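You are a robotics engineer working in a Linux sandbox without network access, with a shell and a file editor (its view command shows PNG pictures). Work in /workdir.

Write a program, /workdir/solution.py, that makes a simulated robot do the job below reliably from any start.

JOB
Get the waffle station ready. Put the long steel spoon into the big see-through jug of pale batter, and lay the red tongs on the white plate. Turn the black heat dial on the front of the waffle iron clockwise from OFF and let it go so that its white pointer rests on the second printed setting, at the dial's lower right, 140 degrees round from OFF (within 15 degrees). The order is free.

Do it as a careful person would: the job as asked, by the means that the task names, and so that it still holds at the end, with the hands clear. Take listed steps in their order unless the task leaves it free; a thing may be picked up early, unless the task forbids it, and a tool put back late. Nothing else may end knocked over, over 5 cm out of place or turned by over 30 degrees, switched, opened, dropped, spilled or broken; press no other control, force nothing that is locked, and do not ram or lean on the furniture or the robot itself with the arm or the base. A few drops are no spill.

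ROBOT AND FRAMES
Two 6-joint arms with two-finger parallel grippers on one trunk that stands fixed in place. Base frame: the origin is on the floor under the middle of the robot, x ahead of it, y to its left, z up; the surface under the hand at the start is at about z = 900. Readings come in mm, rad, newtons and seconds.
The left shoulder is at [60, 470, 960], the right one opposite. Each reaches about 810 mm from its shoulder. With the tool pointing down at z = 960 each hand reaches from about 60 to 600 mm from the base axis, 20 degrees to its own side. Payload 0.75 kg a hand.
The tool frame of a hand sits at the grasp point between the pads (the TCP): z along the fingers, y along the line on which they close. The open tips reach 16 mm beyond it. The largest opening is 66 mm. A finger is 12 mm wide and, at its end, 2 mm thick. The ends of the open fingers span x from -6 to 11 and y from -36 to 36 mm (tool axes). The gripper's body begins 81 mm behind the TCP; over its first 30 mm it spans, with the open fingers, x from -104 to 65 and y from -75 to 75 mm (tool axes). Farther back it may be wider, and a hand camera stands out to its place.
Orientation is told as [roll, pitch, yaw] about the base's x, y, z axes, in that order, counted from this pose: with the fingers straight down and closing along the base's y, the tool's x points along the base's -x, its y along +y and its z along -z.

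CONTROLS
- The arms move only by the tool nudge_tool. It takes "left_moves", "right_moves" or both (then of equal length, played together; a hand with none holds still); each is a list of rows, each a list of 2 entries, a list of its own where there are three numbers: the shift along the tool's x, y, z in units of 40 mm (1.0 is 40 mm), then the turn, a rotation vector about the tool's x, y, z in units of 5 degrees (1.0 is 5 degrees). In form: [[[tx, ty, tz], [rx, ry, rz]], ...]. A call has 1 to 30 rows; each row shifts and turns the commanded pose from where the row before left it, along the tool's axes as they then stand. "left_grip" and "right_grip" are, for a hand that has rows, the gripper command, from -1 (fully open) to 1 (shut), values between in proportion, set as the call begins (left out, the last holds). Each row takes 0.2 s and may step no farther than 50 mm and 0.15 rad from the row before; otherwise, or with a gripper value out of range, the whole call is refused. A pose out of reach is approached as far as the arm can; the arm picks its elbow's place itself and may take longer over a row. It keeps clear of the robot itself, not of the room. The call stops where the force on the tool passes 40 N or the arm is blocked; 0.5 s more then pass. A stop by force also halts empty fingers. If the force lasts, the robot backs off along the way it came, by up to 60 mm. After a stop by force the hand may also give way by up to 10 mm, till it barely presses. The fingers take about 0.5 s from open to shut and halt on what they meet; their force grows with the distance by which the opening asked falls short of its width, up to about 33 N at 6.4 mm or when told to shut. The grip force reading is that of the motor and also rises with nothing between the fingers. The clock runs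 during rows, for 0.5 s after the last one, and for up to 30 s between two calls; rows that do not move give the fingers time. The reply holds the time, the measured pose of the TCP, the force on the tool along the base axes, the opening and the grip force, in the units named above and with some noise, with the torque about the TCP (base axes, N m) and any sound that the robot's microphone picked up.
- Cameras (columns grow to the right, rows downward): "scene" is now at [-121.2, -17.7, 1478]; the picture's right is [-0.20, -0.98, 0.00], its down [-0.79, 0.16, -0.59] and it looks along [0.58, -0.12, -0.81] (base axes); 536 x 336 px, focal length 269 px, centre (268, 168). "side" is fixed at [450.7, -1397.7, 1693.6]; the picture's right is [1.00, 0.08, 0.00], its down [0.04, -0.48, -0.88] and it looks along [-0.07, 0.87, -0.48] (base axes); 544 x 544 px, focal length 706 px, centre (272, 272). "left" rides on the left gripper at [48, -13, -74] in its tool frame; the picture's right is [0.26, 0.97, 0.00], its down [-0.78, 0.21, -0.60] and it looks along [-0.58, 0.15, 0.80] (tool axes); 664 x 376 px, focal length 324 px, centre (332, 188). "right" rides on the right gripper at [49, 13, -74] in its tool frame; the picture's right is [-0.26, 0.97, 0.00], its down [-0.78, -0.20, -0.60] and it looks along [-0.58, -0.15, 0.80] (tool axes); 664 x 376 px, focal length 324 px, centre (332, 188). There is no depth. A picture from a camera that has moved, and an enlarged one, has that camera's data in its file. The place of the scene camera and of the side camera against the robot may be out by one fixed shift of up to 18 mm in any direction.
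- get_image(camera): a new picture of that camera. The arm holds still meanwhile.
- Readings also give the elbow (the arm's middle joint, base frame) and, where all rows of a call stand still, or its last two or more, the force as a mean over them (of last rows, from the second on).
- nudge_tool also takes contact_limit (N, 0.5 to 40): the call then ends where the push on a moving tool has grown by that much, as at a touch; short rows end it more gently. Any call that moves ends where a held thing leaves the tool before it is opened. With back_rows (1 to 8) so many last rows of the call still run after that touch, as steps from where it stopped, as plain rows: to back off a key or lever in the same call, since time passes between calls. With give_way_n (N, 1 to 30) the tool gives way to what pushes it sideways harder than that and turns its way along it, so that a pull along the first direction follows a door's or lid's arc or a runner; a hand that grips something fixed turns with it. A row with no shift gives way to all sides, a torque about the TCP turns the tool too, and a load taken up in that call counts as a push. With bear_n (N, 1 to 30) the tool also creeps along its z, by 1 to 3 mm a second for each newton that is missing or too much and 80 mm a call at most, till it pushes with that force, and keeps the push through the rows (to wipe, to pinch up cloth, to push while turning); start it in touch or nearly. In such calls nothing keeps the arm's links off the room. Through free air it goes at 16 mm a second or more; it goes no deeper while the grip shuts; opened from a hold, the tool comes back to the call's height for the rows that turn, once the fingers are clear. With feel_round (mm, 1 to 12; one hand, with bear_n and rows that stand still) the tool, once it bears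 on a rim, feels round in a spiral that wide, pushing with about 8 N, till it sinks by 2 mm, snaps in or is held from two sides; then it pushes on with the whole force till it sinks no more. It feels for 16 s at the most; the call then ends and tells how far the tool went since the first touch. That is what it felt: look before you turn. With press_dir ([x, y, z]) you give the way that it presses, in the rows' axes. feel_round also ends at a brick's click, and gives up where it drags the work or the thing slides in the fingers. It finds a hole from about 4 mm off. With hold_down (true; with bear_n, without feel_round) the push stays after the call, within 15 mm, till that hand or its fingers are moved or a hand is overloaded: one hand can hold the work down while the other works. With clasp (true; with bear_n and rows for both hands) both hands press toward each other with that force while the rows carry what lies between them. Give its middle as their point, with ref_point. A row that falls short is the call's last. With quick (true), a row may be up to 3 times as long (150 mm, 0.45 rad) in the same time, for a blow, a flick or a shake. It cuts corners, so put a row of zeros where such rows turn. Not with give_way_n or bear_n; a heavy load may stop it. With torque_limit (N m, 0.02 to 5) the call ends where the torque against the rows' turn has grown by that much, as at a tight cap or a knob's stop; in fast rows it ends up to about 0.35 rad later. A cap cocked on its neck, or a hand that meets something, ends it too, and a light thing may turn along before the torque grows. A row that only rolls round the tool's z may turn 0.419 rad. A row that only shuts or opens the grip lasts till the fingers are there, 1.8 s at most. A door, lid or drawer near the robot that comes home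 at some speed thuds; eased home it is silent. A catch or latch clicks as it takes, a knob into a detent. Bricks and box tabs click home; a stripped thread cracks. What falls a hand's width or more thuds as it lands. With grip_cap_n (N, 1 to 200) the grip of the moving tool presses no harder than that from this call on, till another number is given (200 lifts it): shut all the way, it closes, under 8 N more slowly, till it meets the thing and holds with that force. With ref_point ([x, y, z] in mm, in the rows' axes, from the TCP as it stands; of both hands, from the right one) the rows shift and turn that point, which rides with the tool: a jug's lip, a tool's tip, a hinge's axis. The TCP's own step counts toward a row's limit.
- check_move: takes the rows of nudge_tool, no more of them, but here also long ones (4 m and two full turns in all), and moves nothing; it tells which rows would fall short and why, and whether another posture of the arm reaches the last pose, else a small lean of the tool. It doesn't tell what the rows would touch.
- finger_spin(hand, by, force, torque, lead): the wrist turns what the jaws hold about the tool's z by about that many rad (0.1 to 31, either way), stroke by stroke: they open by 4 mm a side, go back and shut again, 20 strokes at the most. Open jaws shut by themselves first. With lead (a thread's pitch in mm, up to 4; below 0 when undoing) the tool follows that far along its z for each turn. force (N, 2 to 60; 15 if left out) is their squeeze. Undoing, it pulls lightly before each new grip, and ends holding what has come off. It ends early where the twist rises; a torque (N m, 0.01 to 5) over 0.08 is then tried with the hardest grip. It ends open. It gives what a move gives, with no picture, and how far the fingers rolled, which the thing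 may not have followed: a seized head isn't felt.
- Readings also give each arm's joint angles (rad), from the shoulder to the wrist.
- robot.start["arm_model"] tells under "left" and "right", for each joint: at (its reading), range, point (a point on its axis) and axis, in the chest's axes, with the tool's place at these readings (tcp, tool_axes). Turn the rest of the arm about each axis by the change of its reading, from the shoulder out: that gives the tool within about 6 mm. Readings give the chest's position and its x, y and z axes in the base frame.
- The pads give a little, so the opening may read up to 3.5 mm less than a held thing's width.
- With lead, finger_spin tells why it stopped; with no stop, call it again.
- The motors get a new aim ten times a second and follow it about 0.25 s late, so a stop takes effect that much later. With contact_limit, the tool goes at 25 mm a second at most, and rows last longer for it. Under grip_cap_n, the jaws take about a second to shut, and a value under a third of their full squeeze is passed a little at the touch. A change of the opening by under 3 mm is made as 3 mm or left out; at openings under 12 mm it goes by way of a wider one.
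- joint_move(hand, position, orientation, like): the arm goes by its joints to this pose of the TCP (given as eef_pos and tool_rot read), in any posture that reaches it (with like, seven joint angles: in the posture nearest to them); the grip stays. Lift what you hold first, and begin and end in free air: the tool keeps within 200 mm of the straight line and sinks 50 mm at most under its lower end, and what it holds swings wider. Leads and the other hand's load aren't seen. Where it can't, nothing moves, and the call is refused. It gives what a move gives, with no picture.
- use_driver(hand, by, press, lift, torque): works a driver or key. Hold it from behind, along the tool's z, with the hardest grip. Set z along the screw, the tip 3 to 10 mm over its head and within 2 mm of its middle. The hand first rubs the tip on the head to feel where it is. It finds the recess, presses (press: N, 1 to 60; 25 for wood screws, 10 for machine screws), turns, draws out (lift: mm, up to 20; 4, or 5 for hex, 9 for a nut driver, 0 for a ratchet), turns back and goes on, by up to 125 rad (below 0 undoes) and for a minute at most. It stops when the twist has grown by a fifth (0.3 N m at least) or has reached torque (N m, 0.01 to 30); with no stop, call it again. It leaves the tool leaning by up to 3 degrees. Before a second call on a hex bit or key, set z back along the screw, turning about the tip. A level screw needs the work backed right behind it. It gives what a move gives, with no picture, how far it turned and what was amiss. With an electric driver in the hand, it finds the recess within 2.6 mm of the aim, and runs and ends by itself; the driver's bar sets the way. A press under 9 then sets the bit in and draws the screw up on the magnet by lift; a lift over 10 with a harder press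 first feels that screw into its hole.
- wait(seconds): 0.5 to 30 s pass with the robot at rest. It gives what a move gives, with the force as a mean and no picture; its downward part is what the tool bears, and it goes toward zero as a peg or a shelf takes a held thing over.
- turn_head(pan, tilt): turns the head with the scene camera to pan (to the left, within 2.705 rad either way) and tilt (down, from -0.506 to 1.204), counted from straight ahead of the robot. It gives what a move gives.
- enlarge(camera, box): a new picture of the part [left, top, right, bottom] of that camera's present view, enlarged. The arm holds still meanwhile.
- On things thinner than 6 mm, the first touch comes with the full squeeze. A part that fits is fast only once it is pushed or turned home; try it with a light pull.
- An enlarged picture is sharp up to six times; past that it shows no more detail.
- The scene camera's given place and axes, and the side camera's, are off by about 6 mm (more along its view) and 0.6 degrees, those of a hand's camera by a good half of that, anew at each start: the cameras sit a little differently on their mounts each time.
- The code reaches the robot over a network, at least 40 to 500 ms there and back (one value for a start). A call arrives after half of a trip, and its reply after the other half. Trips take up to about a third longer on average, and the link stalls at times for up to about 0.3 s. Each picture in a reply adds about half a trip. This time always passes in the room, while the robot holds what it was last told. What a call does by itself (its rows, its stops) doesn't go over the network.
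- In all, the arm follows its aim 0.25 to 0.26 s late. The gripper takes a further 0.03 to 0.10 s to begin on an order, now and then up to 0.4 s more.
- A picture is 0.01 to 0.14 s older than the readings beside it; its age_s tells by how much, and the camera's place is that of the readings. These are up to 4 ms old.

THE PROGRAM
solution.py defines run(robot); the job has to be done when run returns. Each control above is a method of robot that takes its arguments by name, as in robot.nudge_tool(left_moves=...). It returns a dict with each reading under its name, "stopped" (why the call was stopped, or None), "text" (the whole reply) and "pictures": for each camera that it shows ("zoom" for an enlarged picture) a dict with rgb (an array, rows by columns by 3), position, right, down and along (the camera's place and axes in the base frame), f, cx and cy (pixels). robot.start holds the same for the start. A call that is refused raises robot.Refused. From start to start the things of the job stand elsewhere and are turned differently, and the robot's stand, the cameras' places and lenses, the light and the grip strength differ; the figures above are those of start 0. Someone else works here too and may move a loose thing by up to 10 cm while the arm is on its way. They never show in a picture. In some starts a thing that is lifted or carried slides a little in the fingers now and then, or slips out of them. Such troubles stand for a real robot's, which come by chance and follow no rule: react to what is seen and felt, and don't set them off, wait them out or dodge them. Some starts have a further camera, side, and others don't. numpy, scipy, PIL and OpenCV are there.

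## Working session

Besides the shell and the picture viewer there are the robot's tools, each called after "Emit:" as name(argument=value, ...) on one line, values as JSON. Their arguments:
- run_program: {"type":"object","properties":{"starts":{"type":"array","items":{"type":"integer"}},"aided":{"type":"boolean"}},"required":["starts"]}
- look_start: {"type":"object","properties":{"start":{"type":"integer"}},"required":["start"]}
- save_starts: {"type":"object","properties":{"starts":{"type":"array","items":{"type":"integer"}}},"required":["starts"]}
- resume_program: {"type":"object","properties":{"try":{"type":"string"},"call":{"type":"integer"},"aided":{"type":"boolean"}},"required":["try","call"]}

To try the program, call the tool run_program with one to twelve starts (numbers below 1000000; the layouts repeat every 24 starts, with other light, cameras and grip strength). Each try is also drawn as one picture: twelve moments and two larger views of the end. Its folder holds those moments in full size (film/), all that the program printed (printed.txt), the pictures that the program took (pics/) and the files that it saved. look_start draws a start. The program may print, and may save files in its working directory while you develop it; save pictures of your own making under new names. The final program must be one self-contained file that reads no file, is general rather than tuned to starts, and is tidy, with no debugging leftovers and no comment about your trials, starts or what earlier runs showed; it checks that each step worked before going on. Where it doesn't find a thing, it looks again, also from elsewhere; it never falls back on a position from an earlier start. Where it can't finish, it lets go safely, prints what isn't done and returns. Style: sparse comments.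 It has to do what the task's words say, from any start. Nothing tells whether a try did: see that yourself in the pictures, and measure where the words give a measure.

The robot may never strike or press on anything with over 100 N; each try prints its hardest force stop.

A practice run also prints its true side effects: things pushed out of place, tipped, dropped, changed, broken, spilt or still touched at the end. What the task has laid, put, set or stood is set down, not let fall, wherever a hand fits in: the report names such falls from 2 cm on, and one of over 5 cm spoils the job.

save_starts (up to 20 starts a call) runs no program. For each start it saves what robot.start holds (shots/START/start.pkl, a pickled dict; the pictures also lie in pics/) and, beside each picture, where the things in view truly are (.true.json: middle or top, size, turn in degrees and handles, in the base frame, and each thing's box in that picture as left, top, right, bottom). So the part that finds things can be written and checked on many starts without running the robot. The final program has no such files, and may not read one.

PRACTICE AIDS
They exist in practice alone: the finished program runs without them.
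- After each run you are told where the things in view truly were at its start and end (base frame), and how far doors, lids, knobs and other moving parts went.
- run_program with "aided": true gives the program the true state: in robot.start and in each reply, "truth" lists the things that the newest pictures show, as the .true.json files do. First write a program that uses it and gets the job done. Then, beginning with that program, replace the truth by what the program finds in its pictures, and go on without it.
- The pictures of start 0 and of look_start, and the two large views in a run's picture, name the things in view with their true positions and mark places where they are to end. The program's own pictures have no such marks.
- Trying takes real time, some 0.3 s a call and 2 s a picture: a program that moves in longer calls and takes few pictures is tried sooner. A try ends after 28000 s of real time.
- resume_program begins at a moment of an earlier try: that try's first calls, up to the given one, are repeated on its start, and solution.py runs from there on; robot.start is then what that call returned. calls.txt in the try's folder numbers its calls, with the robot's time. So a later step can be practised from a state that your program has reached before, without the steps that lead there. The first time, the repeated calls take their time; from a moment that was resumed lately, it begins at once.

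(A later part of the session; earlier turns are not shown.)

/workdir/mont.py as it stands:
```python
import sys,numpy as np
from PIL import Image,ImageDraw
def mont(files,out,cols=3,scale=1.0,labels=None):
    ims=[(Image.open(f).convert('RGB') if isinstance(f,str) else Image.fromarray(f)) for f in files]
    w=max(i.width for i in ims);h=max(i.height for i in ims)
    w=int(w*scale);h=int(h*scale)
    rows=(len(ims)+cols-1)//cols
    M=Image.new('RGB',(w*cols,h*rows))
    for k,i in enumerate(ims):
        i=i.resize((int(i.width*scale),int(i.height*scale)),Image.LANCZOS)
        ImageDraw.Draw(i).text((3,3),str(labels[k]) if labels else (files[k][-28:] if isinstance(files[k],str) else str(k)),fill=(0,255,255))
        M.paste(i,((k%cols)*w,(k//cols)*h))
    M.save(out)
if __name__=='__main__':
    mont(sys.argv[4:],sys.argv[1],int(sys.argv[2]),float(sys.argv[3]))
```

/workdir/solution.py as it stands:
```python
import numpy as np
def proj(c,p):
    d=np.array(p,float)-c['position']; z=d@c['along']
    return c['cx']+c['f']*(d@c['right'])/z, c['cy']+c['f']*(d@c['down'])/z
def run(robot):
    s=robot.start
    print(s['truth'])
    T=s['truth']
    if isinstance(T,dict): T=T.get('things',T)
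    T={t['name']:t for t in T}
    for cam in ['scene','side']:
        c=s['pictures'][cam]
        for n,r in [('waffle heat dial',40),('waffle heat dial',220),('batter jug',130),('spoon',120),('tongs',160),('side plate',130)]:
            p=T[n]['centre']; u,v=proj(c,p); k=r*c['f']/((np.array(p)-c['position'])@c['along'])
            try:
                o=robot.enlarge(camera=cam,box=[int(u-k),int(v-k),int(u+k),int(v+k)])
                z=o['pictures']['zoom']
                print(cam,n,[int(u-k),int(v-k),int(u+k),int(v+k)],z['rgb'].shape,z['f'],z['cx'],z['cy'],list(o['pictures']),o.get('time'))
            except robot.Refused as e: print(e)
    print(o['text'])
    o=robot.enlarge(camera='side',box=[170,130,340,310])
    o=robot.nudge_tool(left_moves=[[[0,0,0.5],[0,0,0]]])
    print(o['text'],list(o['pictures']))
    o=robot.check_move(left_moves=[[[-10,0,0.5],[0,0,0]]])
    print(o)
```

Emit:
run_program(starts=[0], aided=true)

```text
start 0: the program ran to its end; ended at 7 s after 15 calls; force stops 0; side effects: none; picture: runs/003_start0/film.png
truly, at the start (base frame, mm): spoon middle [264.0, 119.0, 909.0], turned -73.0 degrees; batter jug middle [548.0, 168.0, 973.0], turned -60.0 degrees; tongs middle [415.0, -139.0, 915.0], turned -65.0 degrees; side plate middle [435.0, -506.0, 910.0], turned -44.0 degrees; waffle heat dial middle [532.0, -19.0, 964.0], turned to 0.0 degrees (shut 0.0, open 210.0); blender speed dial middle [650.0, 671.0, 1066.0], turned to 0.0 degrees (shut 0.0, open 120.0)
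truly, at the end (base frame, mm): spoon middle [264.0, 119.0, 909.0], turned -73.0 degrees; batter jug middle [548.0, 168.0, 973.0], turned -60.0 degrees; tongs middle [415.0, -139.0, 915.0], turned -65.0 degrees; side plate middle [435.0, -506.0, 910.0], turned -44.0 degrees; waffle heat dial middle [532.0, -19.0, 964.0], turned to 0.0 degrees (shut 0.0, open 210.0); blender speed dial middle [650.0, 671.0, 1066.0], turned to 0.0 degrees (shut 0.0, open 120.0)
truly, parts that move: waffle heat dial turns from 0 (shut) to 210 (open) degrees: 0 at the start, 0 to 0 on the way, 0 at the end; blender speed dial turns from 0 (shut) to 120 (open) degrees: 0 at the start, 0 to 0 on the way, 0 at the end
28, 231, 381, 384] (544, 544, 3) 2508.6 156.4 145.8 ['zoom'] None
side side plate [228, 349, 387, 507] (544, 544, 3) 2413.9 150.5 -261.7 ['zoom'] None
3.42 times; it has an f, cx and cy of its own
time: 6.9
left_eef_pos: [302.8, 469.9, 1138.0]
left_tool_rot: [-0.002, 0.024, -0.004]
left_wrist_force: [11.9, -1.6, 10.4]
left_ft_torque: [0.04, 0.35, 0.05]
left_finger_gap: 66.0
left_gripper_force: 0.1
left_joint angles: [0.0, -0.337, 0.0, 1.655, 0.002, 1.848, -0.003]
left_elbow: [17.1, 470.1, 1263.0]
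right_eef_pos: [300.1, -469.5, 1158.3]
right_tool_rot: [0.002, 0.007, -0.001]
right_wrist_force: [-0.9, 0.2, -0.1]
right_ft_torque: [0.09, -0.22, 0.05]
right_finger_gap: 66.0
right_gripper_force: 0.0
right_joint angles: [0.0, -0.337, 0.0, 1.583, 0.002, 1.902, 0.002]
right_elbow: [17.0, -470.3, 1263.1]
left joints allow a turn about the tool's z of: [2.967, -2.967]
chest position: [-0.1, -0.0, 960.2]
chest axes: [[1.0, 0.0, 0.0], [0.0, 1.0, 0.0], [0.0, 0.0, 1.0]]
head pan, tilt: [-0.202, 0.937] []
{'stopped': None, 'text': 'left hand would fall short: row 1 (row 1: joint 5 at its end (1 is at the shoulder); short by 156.0 mm and 0.0 rad; no clear posture reaches the last pose from here)', 'left hand would fall short': 'row 1 (row 1: joint 5 at its end (1 is at the shoulder); short by 156.0 mm and 0.0 rad; no clear posture reaches the last pose from here)', 'truth': [{'name': 'spoon', 'centre': [264.0, 119.0, 909.0], 'size': [189.0, 39.0, 18.0], 'yaw': -73.0, 'tilt': 0, 'foot_top_z': [900.0, 918.0], 'handles': [[256.0, 144.0, 908.0]]}, {'name': 'batter jug', 'centre': [548.0, 168.0, 973.0], 'size': [140.0, 108.0, 145.0], 'yaw': -60.0, 'tilt': 0, 'foot_top_z': [900.0, 1045.0], 'handles': [[580.0, 112.0, 997.0]]}, {'name': 'tongs', 'centre': [415.0, -139.0, 915.0], 'size': [269.0, 45.0, 30.0], 'yaw': -65.0, 'tilt': 0, 'foot_top_z': [900.0, 930.0], 'handles': [[389.0, -117.0, 915.0]]}, {'name': 'side plate', 'centre': [435.0, -506.0, 910.0], 'size': [200.0, 197.0, 20.0], 'yaw': -44.0, 'tilt': 0, 'foot_top_z': [900.0, 920.0]}, {'name': 'waffle heat dial', 'centre': [532.0, -19.0, 964.0], 'handles': [[526.0, -19.0, 964.0]], 'moves': 'turns', 'axis': [1.0, 0.0, 0.0], 'pivot': [539.0, -19.0, 964.0], 'now': 0.0, 'shut_open': [0.0, 210.0]}, {'name': 'blender speed dial', 'centre':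 [650.0, 671.0, 1066.0], 'handles': [[647.0, 671.0, 1070.0]], 'moves': 'turns', 'axis': [0.56, 0.0, -0.83], 'pivot': [654.0, 671.0, 1059.0], 'now': 0.0, 'shut_open': [0.0, 120.0]}], 'pictures': {}}
```

```bash
cd /workdir; ls -R runs/003_start0; cat runs/003_start0/calls.txt; cut -c1-300 runs/003_start0/printed.txt | head -20; python3 mont.py v/a.png 4 0.9 $(ls runs/003_start0/pics/*zoom*.png)
```

```text
runs/003_start0:
calls.txt
film
film.png
pics
printed.txt
solution.py

runs/003_start0/film:
00_0s.png
01_0s.png
02_0s.png
03_5s.png
04_5s.png
05_5s.png
06_5s.png
07_5s.png
08_5s.png
09_7s.png
10_7s.png
11_7s.png

runs/003_start0/pics:
000_left.json
000_left.png
000_right.json
000_right.png
000_scene.json
000_scene.png
000_side.json
000_side.png
001_zoom.json
001_zoom.png
002_zoom.json
002_zoom.png
003_zoom.json
003_zoom.png
004_zoom.json
004_zoom.png
005_zoom.json
005_zoom.png
006_zoom.json
006_zoom.png
007_zoom.json
007_zoom.png
008_zoom.json
008_zoom.png
009_zoom.json
009_zoom.png
010_zoom.json
010_zoom.png
011_zoom.json
011_zoom.png
012_zoom.json
012_zoom.png
014_zoom.json
014_zoom.png
1 0.2 s enlarge
2 0.6 s enlarge
3 1.1 s enlarge
4 1.5 s enlarge
5 2.0 s enlarge
6 2.4 s enlarge
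7 2.9 s enlarge
8 3.4 s enlarge
9 3.8 s enlarge
10 4.3 s enlarge
11 4.8 s enlarge
12 5.2 s enlarge
13 5.7 s enlarge
14 6.9 s nudge_tool
15 7.2 s check_move
[{'name': 'spoon', 'centre': [264.0, 119.0, 909.0], 'size': [189.0, 39.0, 18.0], 'yaw': -73.0, 'tilt': 0, 'foot_top_z': [900.0, 918.0], 'handles': [[256.0, 144.0, 908.0]]}, {'name': 'batter jug', 'centre': [548.0, 168.0, 973.0], 'size': [140.0, 108.0, 145.0], 'yaw': -60.0, 'tilt': 0, 'foot_top_z': [
scene waffle heat dial [210, 82, 237, 109] (336, 536, 3) 3348.8 821.8 1070.2 ['zoom'] None
scene waffle heat dial [149, 21, 298, 170] (336, 536, 3) 606.8 368.3 331.5 ['zoom'] None
scene batter jug [112, 53, 202, 144] (336, 536, 3) 993.6 677.8 424.6 ['zoom'] None
scene spoon [133, 141, 230, 238] (336, 536, 3) 932.1 567.6 93.5 ['zoom'] None
scene tongs [216, 74, 326, 185] (336, 536, 3) 814.6 258.9 284.5 ['zoom'] None
scene side plate [343, 67, 427, 151] (336, 536, 3) 1076.4 -200.0 404.0 ['zoom'] None
side waffle heat dial [343, 244, 379, 280] (544, 544, 3) 10661.3 -1072.9 423.1 ['zoom'] None
side waffle heat dial [261, 162, 461, 362] (544, 544, 3) 1919.0 29.9 299.2 ['zoom'] None
side batter jug [312, 169, 420, 277] (544, 544, 3) 3553.8 -201.5 518.8 ['zoom'] None
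side spoon [198, 202, 297, 300] (544, 544, 3) 3876.9 406.6 387.4 ['zoom'] None
side tongs [228, 231, 381, 384] (544, 544, 3) 2508.6 156.4 145.8 ['zoom'] None
side side plate [228, 349, 387, 507] (544, 544, 3) 2413.9 150.5 -261.7 ['zoom'] None
3.42 times; it has an f, cx and cy of its own
time: 6.9
left_eef_pos: [302.8, 469.9, 1138.0]
left_tool_rot: [-0.002, 0.024, -0.004]
left_wrist_force: [11.9, -1.6, 10.4]
left_ft_torque: [0.04, 0.35, 0.05]
left_finger_gap: 66.0
```

View /workdir/v/a.png

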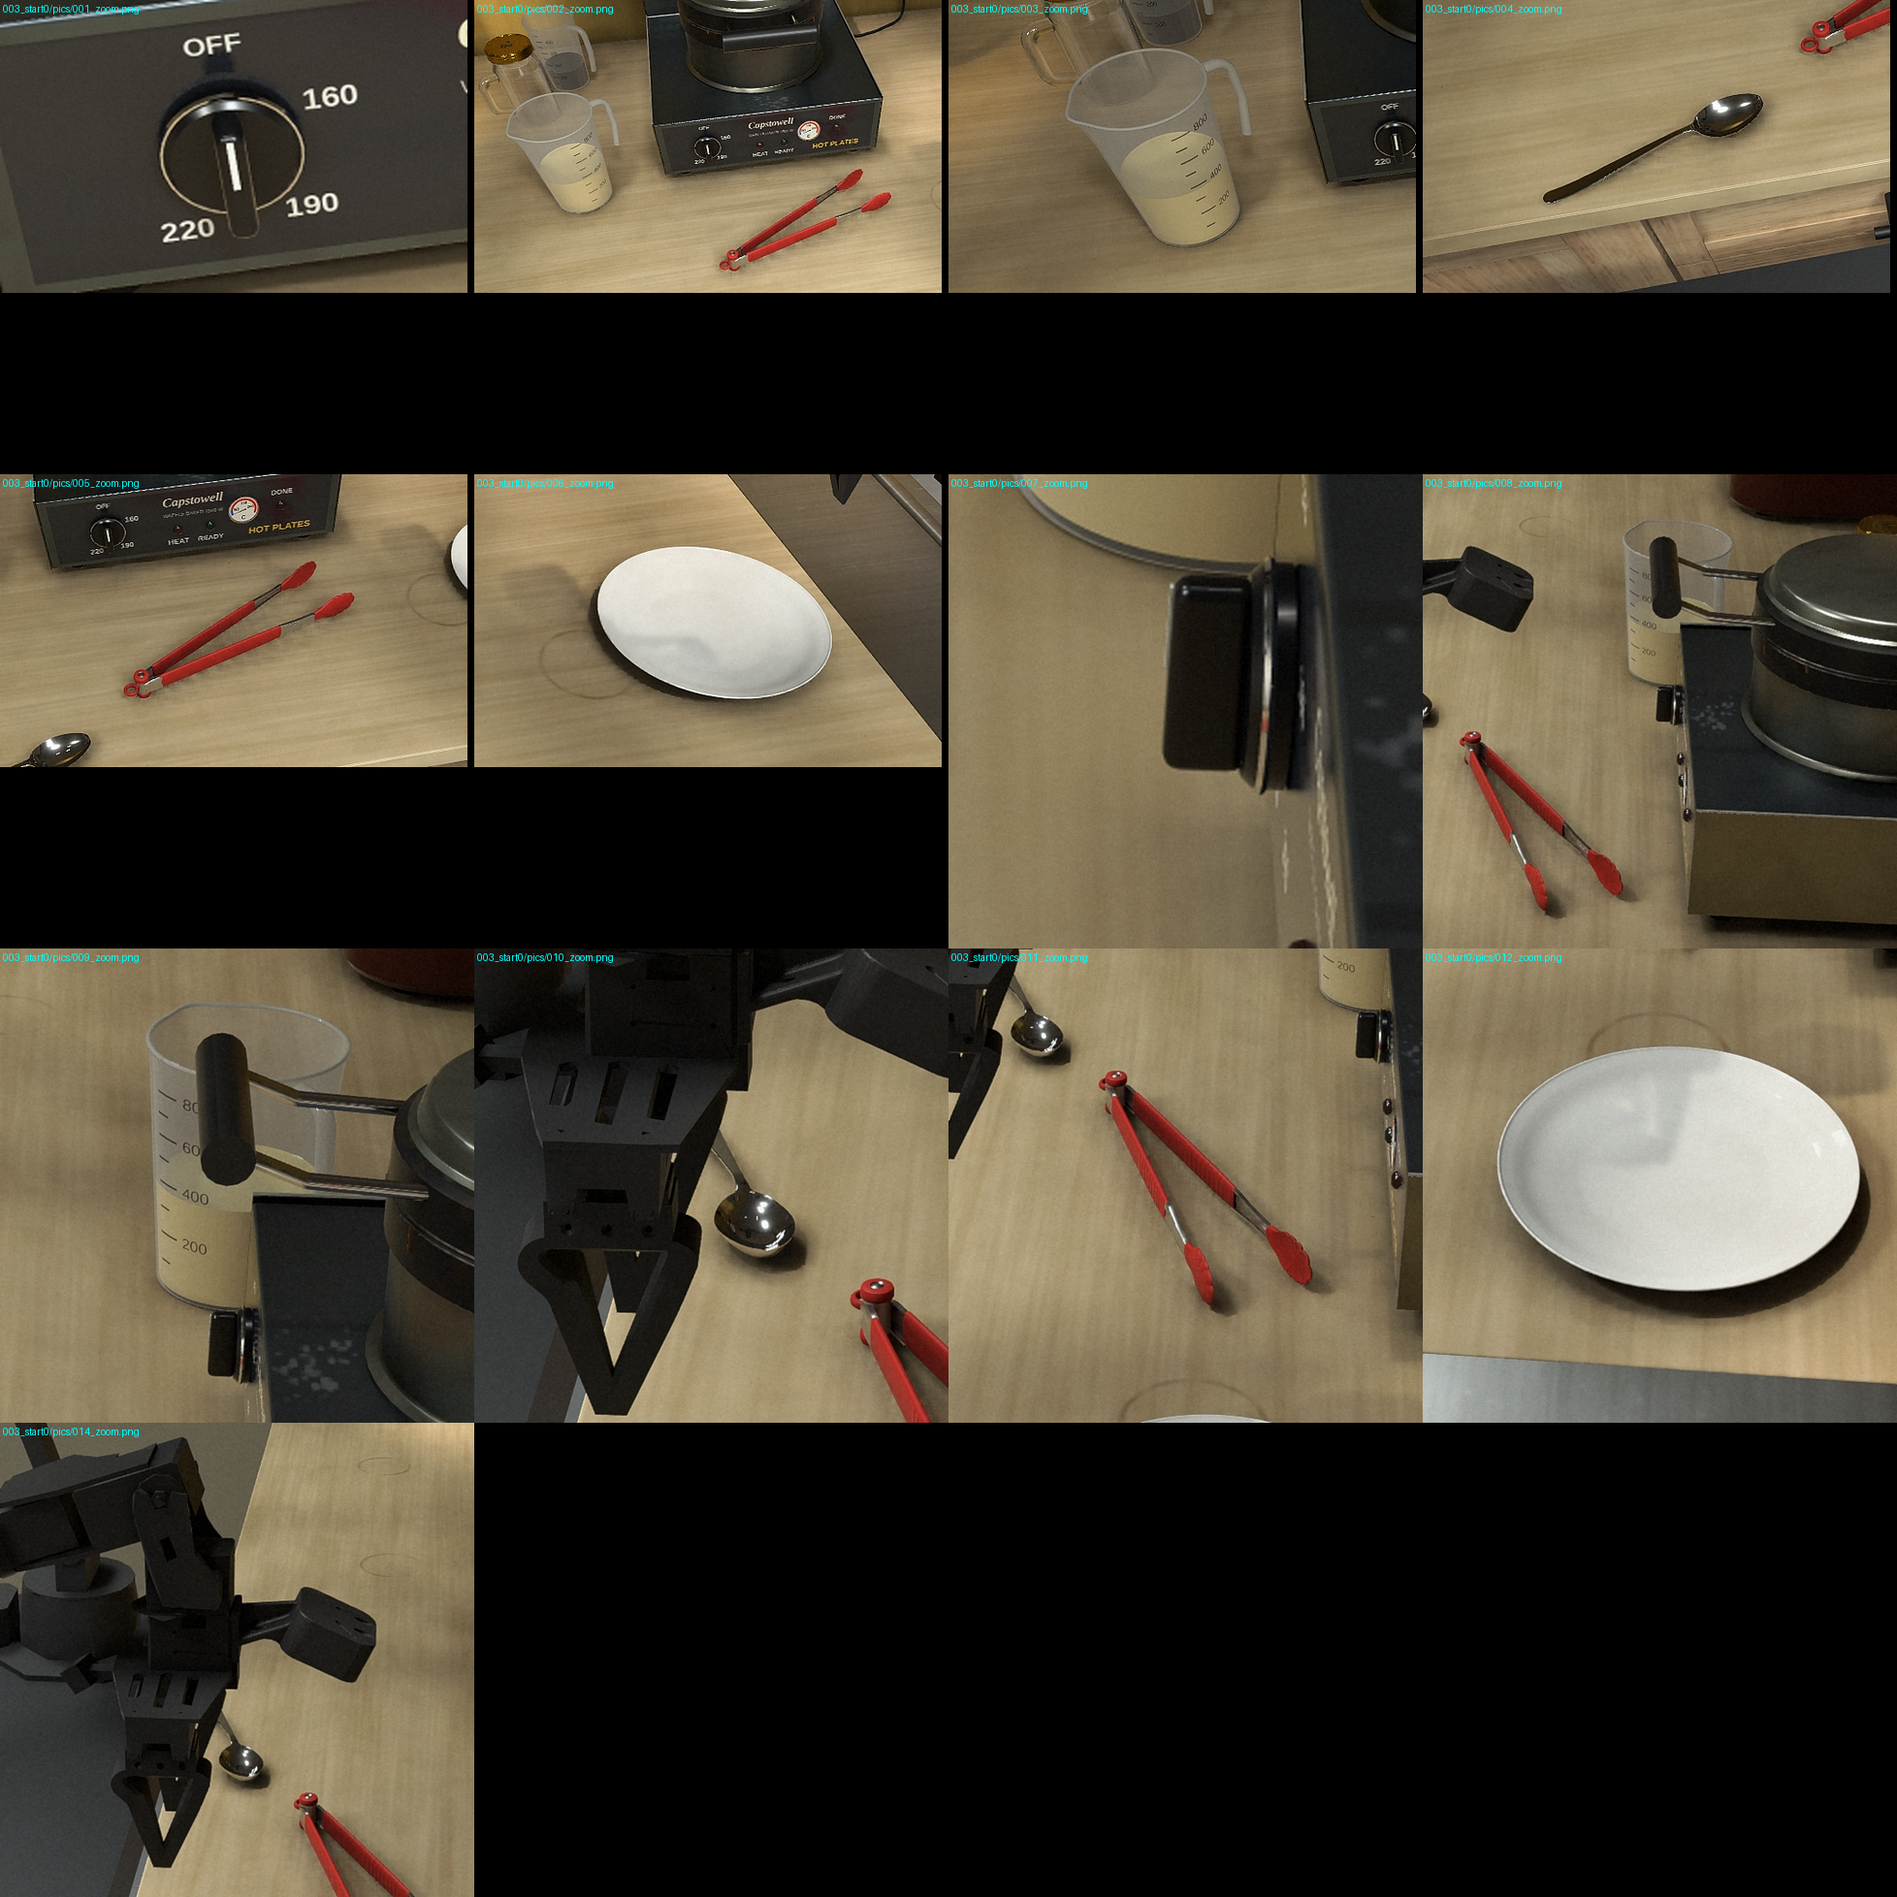

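```bash
cd /workdir; cat > t1.py <<'E'
import json,pickle,numpy as np,cv2
def proj(c,p):
    d=np.array(p,float)-c['position']; z=d@c['along']
    return np.stack([c['cx']+c['f']*(d@c['right'])/z, c['cy']+c['f']*(d@c['down'])/z],-1)
ims=[]
for i in range(0,40):
    d=pickle.load(open(f'shots/{i}/start.pkl','rb'))
    s=str(i)
    for cam in ['scene','right','side']:
        if cam not in d['pictures']: continue
        t={x['name']:x for x in json.load(open(f'shots/{i}/pics/000_{cam}.true.json'))['things']}
        x=t['side plate']; a=np.linspace(0,6.283,100)
        P=np.c_[x['centre'][0]+99.3*np.cos(a),x['centre'][1]+99.3*np.sin(a),0*a+919]
        uv=proj(d['pictures'][cam],P)
        b=np.r_[uv.min(0),uv.max(0)]
        s+=f' | {cam} {np.round(np.array(x.get("box",[0]*4))-b,0)}'
        if cam=='right' and i<12:
            im=d['pictures'][cam]['rgb'].copy(); cv2.polylines(im,[uv.astype(np.int32)],True,(0,255,0)); ims.append(im)
    print(s,d['right_eef_pos'],d['right_tool_rot'])
from mont import mont
mont(ims,'v/a.png',3,0.7)
E
python3 t1.py
```

```text
0 | scene [-1.  1.  1.  0.] | right [-2.  3. -1.  3.] | side [ 6. -5.  6. -6.] [300.3, -469.6, 1158.3] [0.002, 0.007, -0.003]
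1 | scene [-6. -0. -6.  0.] | right [-14.  39. -12.  -2.] | side [1. 3. 2. 6.] [300.6, -470.5, 1157.6] [-0.002, 0.009, -0.002]
2 | scene [ 3. -2.  3. -1.] | right [-12. 112. -41.  -8.] | side [ 9.  0. 11.  1.] [300.2, -470.0, 1158.5] [0.0, 0.007, -0.004]
3 | scene [-1. -2.  0. -1.] | right [ -3. 157. -26. -32.] | side [4. 1. 5. 4.] [300.3, -470.4, 1158.0] [0.0, 0.007, 0.002]
4 | scene [4. 3. 6. 5.] | right [4. 6. 8. 2.] | side [11.  0. 11.  2.] [300.6, -469.7, 1158.7] [0.002, 0.004, -0.001]
5 | scene [-4.  3. -4.  3.] | right [-11.   1. -22.  -1.] | side [-7.  0. -6.  3.] [300.6, -470.0, 1158.0] [-0.002, 0.007, 0.003]
6 | scene [ 3. -2.  4. -1.] | right [ 22. 106.   1. -29.] | side [-3. -2. -8.  0.] [300.6, -469.8, 1158.7] [0.002, 0.005, 0.002]
7 | scene [5. 1. 6. 2.] | right [ -687.   191. -1025.  -104.] | side [2. 3. 4. 7.] [301.0, -470.0, 1158.7] [0.002, 0.004, -0.001]
8 | scene [-3.  2. -3.  4.] | right [ 7. 29.  7.  8.] | side [1. 1. 2. 4.] [300.8, -469.6, 1158.2] [0.002, 0.007, -0.002]
9 | scene [4. 1. 3. 0.] | right [ 11. 176.  -8. -13.] | side [-3. -4. -3. -2.] [300.3, -469.9, 1158.3] [0.002, 0.005, 0.0]
10 | scene [4. 4. 6. 6.] | right [-15. 160. -42. -15.] | side [-11.   5. -10.   7.] [300.2, -470.4, 1158.3] [-0.002, 0.007, -0.005]
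11 | scene [ 0. -1. -0. -1.] | right [  -8.  112. -130.  -18.] | side [-8.  0. -9.  3.] [300.4, -470.1, 1158.4] [-0.002, 0.007, 0.004]
12 | scene [-5.  0. -6. -0.] | right [-17.  88. -26.   7.] | side [ -3.  -1. -12.   1.] [300.5, -470.4, 1157.9] [-0.004, 0.007, 0.0]
13 | scene [-2.  2. -1.  3.] | right [  8. 136.  12. -18.] | side [-6. -2. -5. -2.] [300.4, -469.9, 1158.3] [0.002, 0.007, 0.004]
14 | scene [ 0. -5. -1. -6.] | right [19. 24. 16. -0.] | side [ 7. -0.  7.  0.] [300.5, -469.9, 1158.5] [0.0, 0.005, -0.004]
15 | scene [4. 0. 5. 1.] | right [-19. 175. -74. -21.] | side [ 0. -1. -0.  2.] [300.3, -470.1, 1158.2] [-0.001, 0.007, 0.004]
16 | scene [ 0. -0. -1. -0.] | right [-2. 86. -1.  0.] | side [-1.  5.  2.  8.] [300.4, -470.3, 1157.6] [-0.001, 0.009, 0.002]
17 | scene [-2.  4. -1.  5.] | right [ 33. 164. -90. -20.] | side [-0.  2. -4.  2.] [300.4, -469.9, 1158.7] [0.002, 0.005, -0.002]
18 | scene [-4.  5. -3.  6.] | right [ 2. 53. 11. -1.] | side [ 1. -1.  1. -0.] [300.7, -469.4, 1158.1] [0.002, 0.005, -0.004]
19 | scene [-4.  4. -4.  6.] | right [  6. 154.  -2.  13.] | side [-2. -3. -2.  0.] [300.8, -469.9, 1158.5] [0.002, 0.006, 0.0]
20 | scene [5. 2. 6. 4.] | right [ 14. 147.  13.   3.] | side [-6.  0. -5.  1.] [300.5, -469.8, 1158.5] [0.002, 0.005, -0.002]
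21 | scene [-1. -4. -0. -4.] | right [ 26.  22.  47. -24.] | side [ 9. -2. 10.  1.] [300.6, -470.2, 1158.5] [0.004, 0.007, 0.002]
22 | scene [ 2. -0.  2.  0.] | right [-6.  6. -5.  5.] | side [-9.  2. -5.  7.] [300.8, -470.6, 1159.0] [-0.002, 0.003, -0.004]
23 | scene [-5. -2. -6. -1.] | right [ 38. 143. -74. -41.] | side [-1.  0. -2. -0.] [300.8, -470.3, 1158.2] [0.002, 0.005, -0.005]
24 | scene [3. 0. 3. 0.] | right [-2.  2. -0.  1.] | side [-2. -2. -2.  0.] [300.3, -469.9, 1158.2] [0.002, 0.007, -0.003]
25 | scene [-2. -2. -3. -2.] | right [-10.  39. -11.  -2.] | side [1. 1. 2. 4.] [300.5, -470.3, 1158.0] [-0.002, 0.007, -0.004]
26 | scene [-1.  3. -0.  3.] | right [ -6. 110. -40. -32.] | side [-5. -4. -5. -1.] [300.5, -470.2, 1158.3] [0.0, 0.007, -0.004]
27 | scene [1. 2. 2. 4.] | right [ -4. 157. -30. -16.] | side [-2. -4. -2. -3.] [300.3, -470.3, 1158.1] [0.0, 0.007, 0.002]
28 | scene [-0.  3.  1.  2.] | right [ 5. 13. -1.  5.] | side [-9. -2. -8. -0.] [300.6, -469.6, 1158.7] [0.002, 0.003, -0.002]
29 | scene [1. 0. 2. 0.] | right [-19.   1. -29.   2.] | side [ 6. -1.  5.  1.] [300.6, -469.9, 1157.9] [-0.002, 0.007, 0.003]
30 | scene [3. 3. 5. 5.] | right [ 29. 106.   2. -49.] | side [-7.  0. -6.  2.] [300.6, -469.8, 1158.7] [0.002, 0.006, 0.002]
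31 | scene [ 4. -1.  4. -1.] | right [ -685.   190. -1020.  -104.] | side [ 1. -4.  0. -2.] [300.9, -469.9, 1158.6] [0.002, 0.003, -0.002]
32 | scene [-2.  2. -0.  4.] | right [ 2. 28.  6. 10.] | side [ 6. -7.  6. -4.] [300.8, -469.4, 1158.1] [0.0, 0.007, -0.002]
33 | scene [-3. -2. -4. -3.] | right [  9. 177.  -9. -18.] | side [ 4. -1.  5.  2.] [300.1, -469.5, 1158.4] [0.002, 0.005, 0.0]
34 | scene [ 5. -1.  6. -1.] | right [-20. 160. -46. -18.] | side [ 4. -1. -4.  1.] [300.2, -470.5, 1158.2] [-0.002, 0.007, -0.005]
35 | scene [2. 2. 3. 4.] | right [ -15.  112. -131.  -43.] | side [-1. -3. -1. -2.] [300.3, -470.1, 1158.5] [-0.002, 0.007, 0.004]
36 | scene [-4. -3. -3. -3.] | right [-20.  89. -28.   5.] | side [-6. -1. -5.  1.] [300.6, -470.3, 1158.2] [-0.002, 0.005, 0.0]
37 | scene [-0.  1.  0.  1.] | right [  3. 135.  -3. -18.] | side [ 2. -2.  1. -0.] [300.5, -469.7, 1158.0] [0.002, 0.007, 0.003]
38 | scene [2. 2. 2. 1.] | right [20. 24. 25. -1.] | side [ 4. -3.  3.  0.] [300.4, -469.6, 1158.4] [0.001, 0.005, -0.003]
39 | scene [-2.  1. -1.  3.] | right [-20. 175. -79. -25.] | side [ 2. -9.  1. -9.] [300.4, -470.1, 1158.2] [-0.002, 0.007, 0.003]
```

View /workdir/v/a.png

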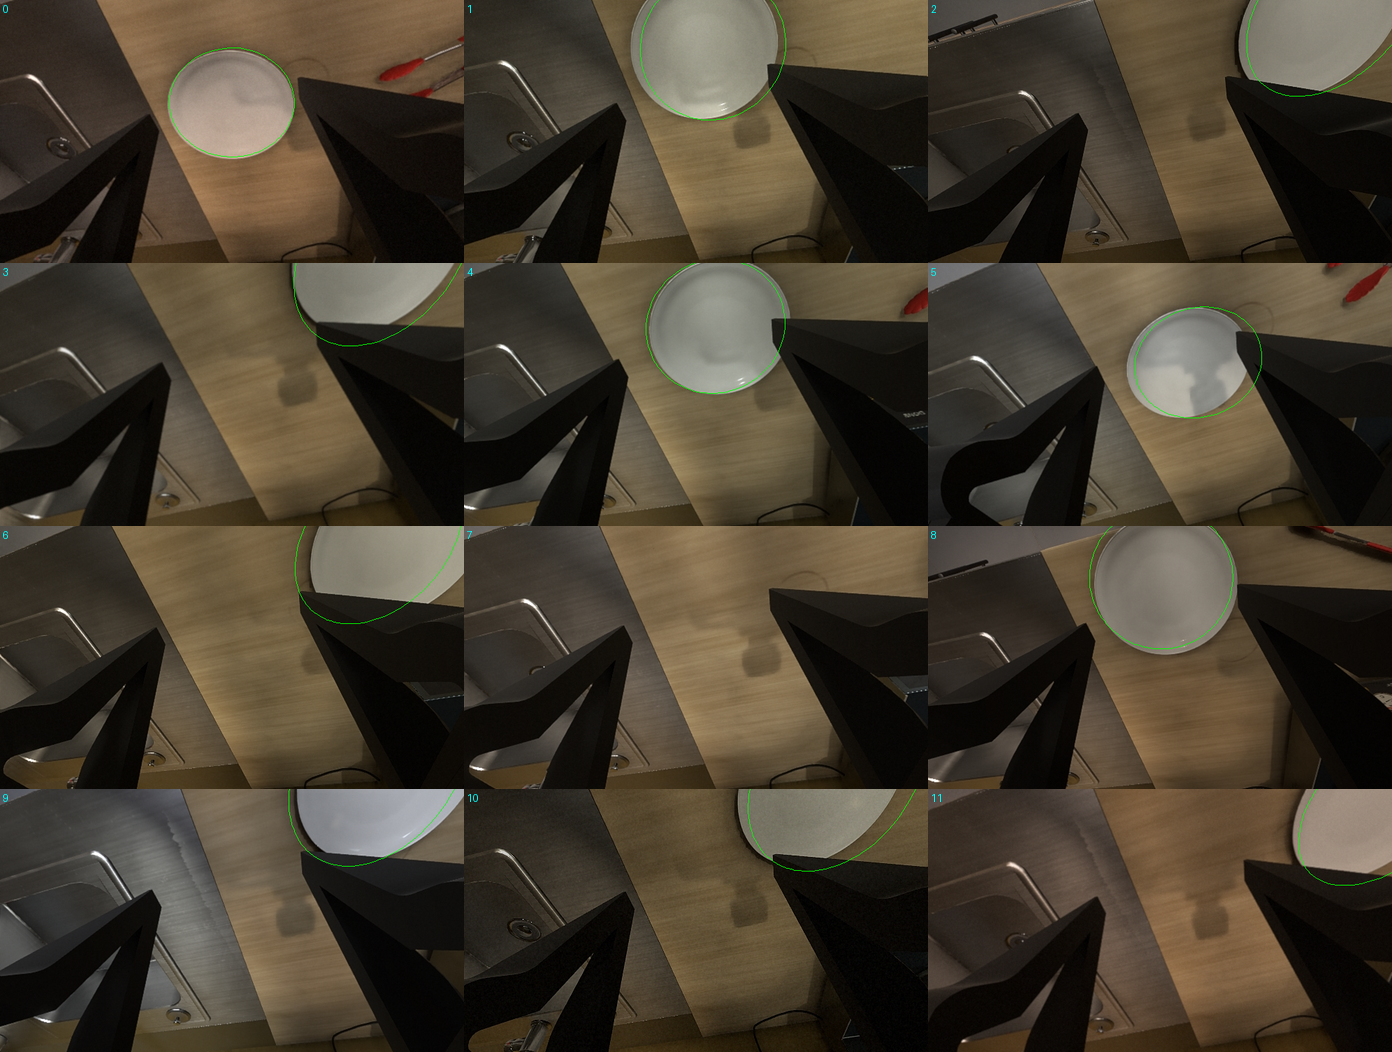

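```bash
cd /workdir; mkdir -p src; cat > src/x_lib.py <<'E'
import numpy as np, cv2, pickle
from scipy.spatial.transform import Rotation as Rot
rad=np.radians
DOWN=np.diag([-1.,1.,-1.])
def rx(a): return Rot.from_rotvec([a,0,0]).as_matrix()
def ry(a): return Rot.from_rotvec([0,a,0]).as_matrix()
def rz(a): return Rot.from_rotvec([0,0,a]).as_matrix()
def rexp(v): return Rot.from_rotvec(v).as_matrix()
def rlog(R): return Rot.from_matrix(R).as_rotvec()
def proj(c,p):
    d=np.array(p,float)-c['position']; z=d@c['along']
    return np.stack([c['cx']+c['f']*(d@c['right'])/z, c['cy']+c['f']*(d@c['down'])/z],-1)
np.set_printoptions(precision=2,suppress=True,linewidth=200)
class Arm:
    def __init__(s,robot,name):
        s.robot=robot;s.name=name;s.sg=1 if name=='right' else -1
        s.S=np.array([60,-470*s.sg,960.])
        s.read(robot.start); s.cp=s.p.copy(); s.cR=s.R.copy()
    def read(s,o):
        n=s.name
        s.p=np.array(o[n+'_eef_pos']); s.R=Rot.from_euler('xyz',o[n+'_tool_rot']).as_matrix()@DOWN
        s.q=np.delete(o[n+'_joint angles'],2); s.F=np.array(o[n+'_wrist_force']); s.gap=o[n+'_finger_gap']; s.o=o
    def fk(s,q):
        B=rz(s.sg*q[0]); R=B@ry(q[1]+q[2])
        w=s.S+B@ry(q[1]+0.196)[:,2]*305.9+R[:,2]*300
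        R=R@rz(s.sg*q[3])@ry(q[4])@rz(s.sg*q[5])
        return w+R[:,2]*199.7,R
    def ik(s,p,R):
        w=p-R[:,2]*199.7-s.S; a=np.arctan2(w[1],w[0]); r=np.hypot(w[0],w[1]); d=np.linalg.norm(w)
        e=np.arccos(np.clip((d*d-305.9**2-300**2)/(2*305.9*300),-1,1))
        u=np.arctan2(r,w[2])-np.arctan2(300*np.sin(e),305.9+300*np.cos(e))
        M=(rz(a)@ry(u+e)).T@R
        return np.array([s.sg*a,u-0.196,e+0.196,s.sg*np.arctan2(M[1,2],M[0,2]),np.arccos(np.clip(M[2,2],-1,1)),s.sg*np.arctan2(M[2,1],-M[2,0])])
    def path(s,poses,grip=None,log=True,**kw):
        for i in range(0,len(poses),30):
            rows=[]
            for p,R in poses[i:i+30]:
                rows.append([(s.cR.T@(p-s.cp)/40).tolist(),(np.degrees(rlog(s.cR.T@R))/5).tolist()]); s.cp,s.cR=p,R
            a={s.name+'_moves':rows}
            if grip is not None: a[s.name+'_grip']=grip
            o=s.robot.nudge_tool(**a,**kw); s.read(o)
            if log: print(s.name,'t',o['time'],'cmd',s.cp,'err',s.p-s.cp,np.degrees(rlog(s.R@s.cR.T)),'dq',np.degrees(s.q-s.ik(s.cp,s.cR)),'q',s.q,'F',s.F,'gap',s.gap,o['stopped'],[l for l in o['text'].split('\n') if not l.startswith(('left','right','chest','head','time'))])
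            if o['stopped']: break
        return o
    def go(s,p,R=None,step=30,turn=0.12,hold=0,**kw):
        p=np.array(p,float); R=s.cR if R is None else R
        v=rlog(s.cR.T@R); n=int(max(1,np.ceil(np.linalg.norm(p-s.cp)/step),np.ceil(np.linalg.norm(v)/turn)))
        return s.path([(s.cp+(p-s.cp)*k/n,s.cR@rexp(v*k/n)) for k in range(1,n+1)]+[(p,R)]*hold,**kw)
    def swing(s,p,R,**kw):
        p=np.array(p,float)
        q0=s.ik(s.cp,s.cR); q1=s.ik(p,R)
        for n in range(1,200):
            P=[(s.cp+(p-s.cp)*k/n,s.fk(q0+(q1-q0)*k/n)[1]) for k in range(n+1)]
            if all(np.linalg.norm(a[0]-b[0])<35 and np.linalg.norm(rlog(a[1].T@b[1]))<0.14 for a,b in zip(P,P[1:])): break
        return s.path(P[1:],**kw)
def zoom(robot,cam,p,r,c=None):
    c=c or robot.start['pictures'][cam]
    u,v=proj(c,p); k=r*c['f']/((np.array(p)-c['position'])@c['along'])
    return robot.enlarge(camera=cam,box=[int(u-k),int(v-k),int(u+k),int(v+k)])['pictures']['zoom']
def truth(o): return {t['name']:t for t in o['truth']}
E
cat > src/x1.py <<'E'
def run(robot):
    a=Arm(robot,'right'); L=Arm(robot,'left')
    D={'scene':[],'hand':[],'truth':robot.start['truth'],'start':robot.start}
    for y in [400,200,0,-200,-400]:
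        D['scene'].append(zoom(robot,'scene',[400,y,900],170))
    for k in range(3): a.go(a.cp)
    a.go([300,-470,1100],DOWN)
    for k in range(2): a.go(a.cp)
    for k in range(6): a.go(a.cp+[0,0,2])
    for k in range(6): a.go(a.cp+[0,2,0])
    for k in range(6): a.go(a.cp+[2,0,0])
    side=robot.start['pictures']['side']
    p=np.array([400,-560,1050.])
    for roll in [0,90]:
        al=p+[0,50,90]-side['position']; al/=np.linalg.norm(al)
        y=al; x=np.cross(y,[0,0,-1]); x/=np.linalg.norm(x); R=np.c_[x,y,np.cross(x,y)]@rz(rad(roll))
        a.swing(p,R,grip=-1)
        D['g%d'%roll]=(zoom(robot,'side',a.p-a.R[:,2]*100,150),a.p,a.R)
    a.go(a.cp,grip=1,hold=4)
    D['gs']=(zoom(robot,'side',a.p-a.R[:,2]*100,150),a.p,a.R)
    D['shut']=robot.get_image(camera='right')['pictures']['right']
    p=np.array([300,-800,1300.]); z=side['position']-p; z/=np.linalg.norm(z); y=np.cross([0,0,1],z); y/=np.linalg.norm(y)
    a.swing(p,np.c_[np.cross(y,z),y,z])
    D['gf']=(zoom(robot,'side',a.p-a.R[:,2]*100,150),a.p,a.R)
    a.go(a.cp,grip=-1,hold=4)
    D['gfo']=(zoom(robot,'side',a.p-a.R[:,2]*100,150),a.p,a.R)
    pickle.dump(D,open('D.pkl','wb'))
E
cat src/x_lib.py src/x1.py > solution.py
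```

```text
(no output)
```

Emit:
run_program(starts=[0], aided=true)

```text
start 0: the program ran to its end; ended at 43 s after 40 calls; force stops 0; side effects: none; picture: runs/004_start0/film.png
truly, at the start (base frame, mm): spoon middle [264.0, 119.0, 909.0], turned -73.0 degrees; batter jug middle [548.0, 168.0, 973.0], turned -60.0 degrees; tongs middle [415.0, -139.0, 915.0], turned -65.0 degrees; side plate middle [435.0, -506.0, 910.0], turned -44.0 degrees; waffle heat dial middle [532.0, -19.0, 964.0], turned to 0.0 degrees (shut 0.0, open 210.0); blender speed dial middle [650.0, 671.0, 1066.0], turned to 0.0 degrees (shut 0.0, open 120.0)
truly, at the end (base frame, mm): spoon middle [264.0, 119.0, 909.0], turned -73.0 degrees; batter jug middle [548.0, 168.0, 973.0], turned -60.0 degrees; tongs middle [415.0, -139.0, 915.0], turned -65.0 degrees; side plate middle [435.0, -506.0, 910.0], turned -44.0 degrees; waffle heat dial middle [532.0, -19.0, 964.0], turned to 0.0 degrees (shut 0.0, open 210.0); blender speed dial middle [650.0, 671.0, 1066.0], turned to 0.0 degrees (shut 0.0, open 120.0)
truly, parts that move: waffle heat dial turns from 0 (shut) to 210 (open) degrees: 0 at the start, 0 to 0 on the way, 0 at the end; blender speed dial turns from 0 (shut) to 120 (open) degrees: 0 at the start, 0 to 0 on the way, 0 at the end
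 err [ 1.2 -1.9 -4.4] [-0.06  0.97 -0.11] dq [-0.38  0.76  0.19 -0.11  0.05 -0.38] q [ 0.04 -0.36  1.78 -0.    1.74  0.04] F [ 1.8 -1.3 -3.7] gap 66.0 None []
right t 20.6 cmd [ 300. -458. 1112.] err [ 1.  -1.9 -4.2] [-0.06  0.92 -0.11] dq [-0.34  0.63  0.2  -0.11  0.05 -0.28] q [ 0.04 -0.37  1.78 -0.    1.74  0.04] F [ 4.5 -1.9 -2.2] gap 66.0 None []
right t 21.6 cmd [ 302. -458. 1112.] err [-0.9 -1.5 -3.8] [-0.06  0.92 -0.11] dq [-0.26  0.26  0.5  -0.11  0.12 -0.26] q [ 0.04 -0.37  1.78 -0.    1.74  0.04] F [-4.7 -1.7 -7.5] gap 66.0 None []
right t 22.6 cmd [ 304. -458. 1112.] err [-1.9 -1.4 -1.7] [-0.11  0.4  -0.06] dq [-0.24 -0.11  0.29 -0.11  0.18 -0.12] q [ 0.04 -0.37  1.77 -0.    1.74  0.05] F [-7.6 -0.7 -8.9] gap 66.0 None []
right t 23.7 cmd [ 306. -458. 1112.] err [-2.9 -1.3 -1. ] [-0.11  0.29 -0.11] dq [-0.21 -0.36  0.43 -0.11  0.25 -0.1 ] q [ 0.04 -0.36  1.77 -0.    1.74  0.05] F [-10.3  -0.8  -8.1] gap 66.0 None []
right t 24.7 cmd [ 308. -458. 1112.] err [-2.9 -1.  -0.2] [-0.11  0.17 -0.11] dq [-0.19 -0.45  0.33 -0.11  0.31 -0.08] q [ 0.04 -0.36  1.76 -0.    1.74  0.05] F [-10.1  -1.7  -8.6] gap 66.0 None []
right t 25.7 cmd [ 310. -458. 1112.] err [-3.7 -1.1 -0.4] [-0.11  0.29 -0.11] dq [-0.17 -0.47  0.42 -0.11  0.37 -0.06] q [ 0.04 -0.35  1.76 -0.    1.74  0.05] F [-10.8  -1.6  -8.1] gap 66.0 None []
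right t 26.8 cmd [ 312. -458. 1112.] err [-3.4 -0.8 -0.8] [-0.11  0.4  -0.11] dq [-0.03 -0.38  0.44 -0.11  0.42 -0.03] q [ 0.05 -0.35  1.75 -0.    1.74  0.05] F [-10.9  -1.9  -7.6] gap 66.0 None []
right t 28.6 cmd [ 400. -560. 1050.] err [0.8 3.2 4. ] [ 0.66 -0.54  0.11] dq [ 0.29 -0.35 -0.63  0.59  0.4  -0.17] q [ 0.05 -0.08  1.78 -0.55  1.45  0.07] F [0.3 1.1 6.7] gap 66.0 None []
right t 32.3 cmd [ 400. -560. 1050.] err [0.7 0.4 0.9] [ 0.35 -0.13  0.25] dq [-0.06 -0.01 -0.23  0.3  -0.11 -0.45] q [ 0.04 -0.07  1.79 -0.56  1.44  1.63] F [ 1.2 -0.4  2.4] gap 66.0 None []
right t 35.0 cmd [ 400. -560. 1050.] err [0.6 0.4 0.7] [ 0.29 -0.23 -0.04] dq [-0.12 -0.01 -0.23  0.3  -0.11 -0.16] q [ 0.04 -0.07  1.79 -0.56  1.44  1.64] F [-0.4  1.  -1. ] gap 0.0 None []
right t 40.0 cmd [ 300. -800. 1300.] err [  5.4  -5.6 -14.6] [ 1.85  0.99 -0.22] dq [ 0.28  1.26  0.5   1.13 -0.1  -0.47] q [-0.69 -0.28  2.12 -2.5   1.    2.4 ] F [ 3.3  0.8 -9.3] gap 0.0 None []
right t 42.7 cmd [ 300. -800. 1300.] err [  5.6  -5.9 -12.8] [1.67 0.99 0.23] dq [-0.12  1.2   0.39  0.33 -0.5   0.21] q [-0.7  -0.28  2.12 -2.51  1.    2.41] F [ 4.5 -3.5 -3. ] gap 66.0 None []
```

```bash
cd /workdir; ls . runs/004_start0; head -18 runs/004_start0/printed.txt | cut -c7-190; cat > t2.py <<'E'
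exec(open('src/x_lib.py').read())
from mont import mont
D=pickle.load(open('runs/004_start0/D.pkl','rb'))
ims=[]
for k,ax in [('g0',(0,2)),('g90',(1,2)),('gs',(1,2)),('gf',(0,1)),('gfo',(0,1))]:
    c,p,R=D[k]
    im=(255*(c['rgb']/255.)**0.55).astype(np.uint8)
    for a in range(-150,151,25):
        for b in range(-200,151,25):
            v=np.array([0,0,-90.]); v[ax[0]]=a; v[ax[1]]=b
            u=proj(c,p+R@v).astype(int); cv2.circle(im,tuple(u),2 if a*b else 3,(255,0,0) if a*b==0 else (0,255,0) if a>0 else (0,200,255),-1)
    ims.append(im)
ims.append(D['shut']['rgb'][:,60:604])
mont(ims,'v/a.png',3,1)
E
python3 t2.py
```

```text
.:
mont.py
pics
runs
shots
solution.py
src
start0
t1.py
v

runs/004_start0:
D.pkl
calls.txt
film
film.png
pics
printed.txt
solution.py
t 3.2 cmd [ 300.3 -469.6 1158.3] err [-0.1  0.   0. ] [ 0.   -0.    0.11] dq [ 0.   -0.03 -0.1  -0.01  0.09 -0.1 ] q [ 0.   -0.34  1.58  0.    1.9   0.  ] F [ 0.2 -0.9 -1.8] gap 66.0 N
t 4.2 cmd [ 300.3 -469.6 1158.3] err [-0.1  0.   0. ] [ 0.   -0.    0.11] dq [ 0.   -0.03 -0.1  -0.01  0.09 -0.1 ] q [ 0.   -0.34  1.58  0.    1.9   0.  ] F [-0.8 -0.8 -1. ] gap 66.0 N
t 5.3 cmd [ 300.3 -469.6 1158.3] err [-0.2  0.1  0. ] [ 0.   -0.    0.11] dq [ 0.   -0.03 -0.1  -0.01  0.09 -0.1 ] q [ 0.   -0.34  1.58  0.    1.9   0.  ] F [-1.6 -0.6 -1.5] gap 66.0 N
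t 6.5 cmd [ 300. -470. 1100.] err [ 4.1  0.6 -1. ] [ 0.    0.97 -0.11] dq [ 0.11  1.37 -0.94 -0.    0.57  0.17] q [ 0.   -0.36  1.81  0.    1.71  0.  ] F [12.2 -1.9  7.7] gap 66.0 None
t 7.5 cmd [ 300. -470. 1100.] err [ 4.   0.6 -2.1] [ 0.    0.97 -0.11] dq [ 0.11  1.37 -0.71 -0.    0.4   0.17] q [ 0.   -0.36  1.81  0.    1.71  0.  ] F [11.7 -1.4  8.2] gap 66.0 None
t 8.5 cmd [ 300. -470. 1100.] err [ 3.8  0.6 -2.3] [ 0.    0.97 -0.11] dq [ 0.17  1.37 -0.66 -0.    0.4   0.17] q [ 0.   -0.36  1.81  0.    1.71  0.  ] F [10.3 -0.9  6. ] gap 66.0 None
t 9.5 cmd [ 300. -470. 1102.] err [ 3.6  0.6 -4.3] [ 0.    0.97 -0.11] dq [ 0.17  1.2  -0.23 -0.    0.03  0.17] q [ 0.   -0.36  1.81  0.    1.71  0.  ] F [ 6.2  0.8 -3.3] gap 66.0 None
t 10.5 cmd [ 300. -470. 1104.] err [ 3.   0.6 -6.2] [ 0.    1.2  -0.11] dq [ 0.17  1.15  0.2  -0.   -0.18  0.17] q [ 0.   -0.36  1.81  0.    1.71  0.  ] F [ 3.3 -0.5 -5.8] gap 66.0 Non
t 11.6 cmd [ 300. -470. 1106.] err [ 2.5  0.5 -5.7] [ 0.    1.2  -0.11] dq [ 0.11  1.09  0.23 -0.   -0.15  0.17] q [ 0.   -0.36  1.81  0.    1.72  0.  ] F [ 1.   1.  -8.2] gap 66.0 Non
t 12.6 cmd [ 300. -470. 1108.] err [ 1.6  0.6 -6.5] [ 0.    1.32 -0.06] dq [ 0.11  1.04  0.37 -0.   -0.01  0.17] q [ 0.   -0.36  1.8   0.    1.73  0.  ] F [ 1.7 -0.1 -8.6] gap 66.0 Non
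t 13.6 cmd [ 300. -470. 1110.] err [ 1.6  0.4 -6.2] [ 0.    1.2  -0.06] dq [ 0.11  0.98  0.41 -0.   -0.1   0.17] q [ 0.   -0.36  1.79  0.    1.73  0.  ] F [ 0.8  0.1 -9. ] gap 66.0 Non
t 14.6 cmd [ 300. -470. 1112.] err [ 1.4  0.4 -5.6] [ 0.    1.09 -0.06] dq [ 0.11  0.8   0.33 -0.   -0.07  0.17] q [ 0.   -0.36  1.78  0.    1.74  0.  ] F [-0.4 -0.9 -9. ] gap 66.0 Non
t 15.6 cmd [ 300. -468. 1112.] err [ 1.5 -0.8 -5.5] [ 0.    1.09 -0.06] dq [-0.19  0.8   0.33 -0.   -0.07 -0.08] q [ 0.01 -0.36  1.78  0.    1.74  0.01] F [ 1.4 -0.6 -5.2] gap 66.0 Non
t 16.6 cmd [ 300. -466. 1112.] err [ 1.6 -0.8 -5.1] [-0.06  0.97 -0.11] dq [-0.15  0.79  0.28 -0.   -0.07 -0.04] q [ 0.01 -0.36  1.78  0.    1.74  0.02] F [ 3.2 -1.2 -5.2] gap 66.0 Non
t 17.6 cmd [ 300. -464. 1112.] err [ 1.5 -0.7 -4.7] [-0.06  0.97 -0.11] dq [-0.11  0.78  0.28 -0.11  0.04 -0.11] q [ 0.02 -0.36  1.78 -0.    1.74  0.02] F [ 3.  -1.6 -6. ] gap 66.0 Non
t 18.6 cmd [ 300. -462. 1112.] err [ 1.1 -0.9 -4.7] [-0.06  0.97 -0.11] dq [-0.19  0.77  0.29 -0.11  0.04 -0.19] q [ 0.03 -0.36  1.78 -0.    1.74  0.03] F [ 2.2 -1.6 -5.1] gap 66.0 Non
t 19.6 cmd [ 300. -460. 1112.] err [ 1.2 -1.9 -4.4] [-0.06  0.97 -0.11] dq [-0.38  0.76  0.19 -0.11  0.05 -0.38] q [ 0.04 -0.36  1.78 -0.    1.74  0.04] F [ 1.8 -1.3 -3.7] gap 66.0 Non
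t 20.6 cmd [ 300. -458. 1112.] err [ 1.  -1.9 -4.2] [-0.06  0.92 -0.11] dq [-0.34  0.63  0.2  -0.11  0.05 -0.28] q [ 0.04 -0.37  1.78 -0.    1.74  0.04] F [ 4.5 -1.9 -2.2] gap 66.0 Non
```

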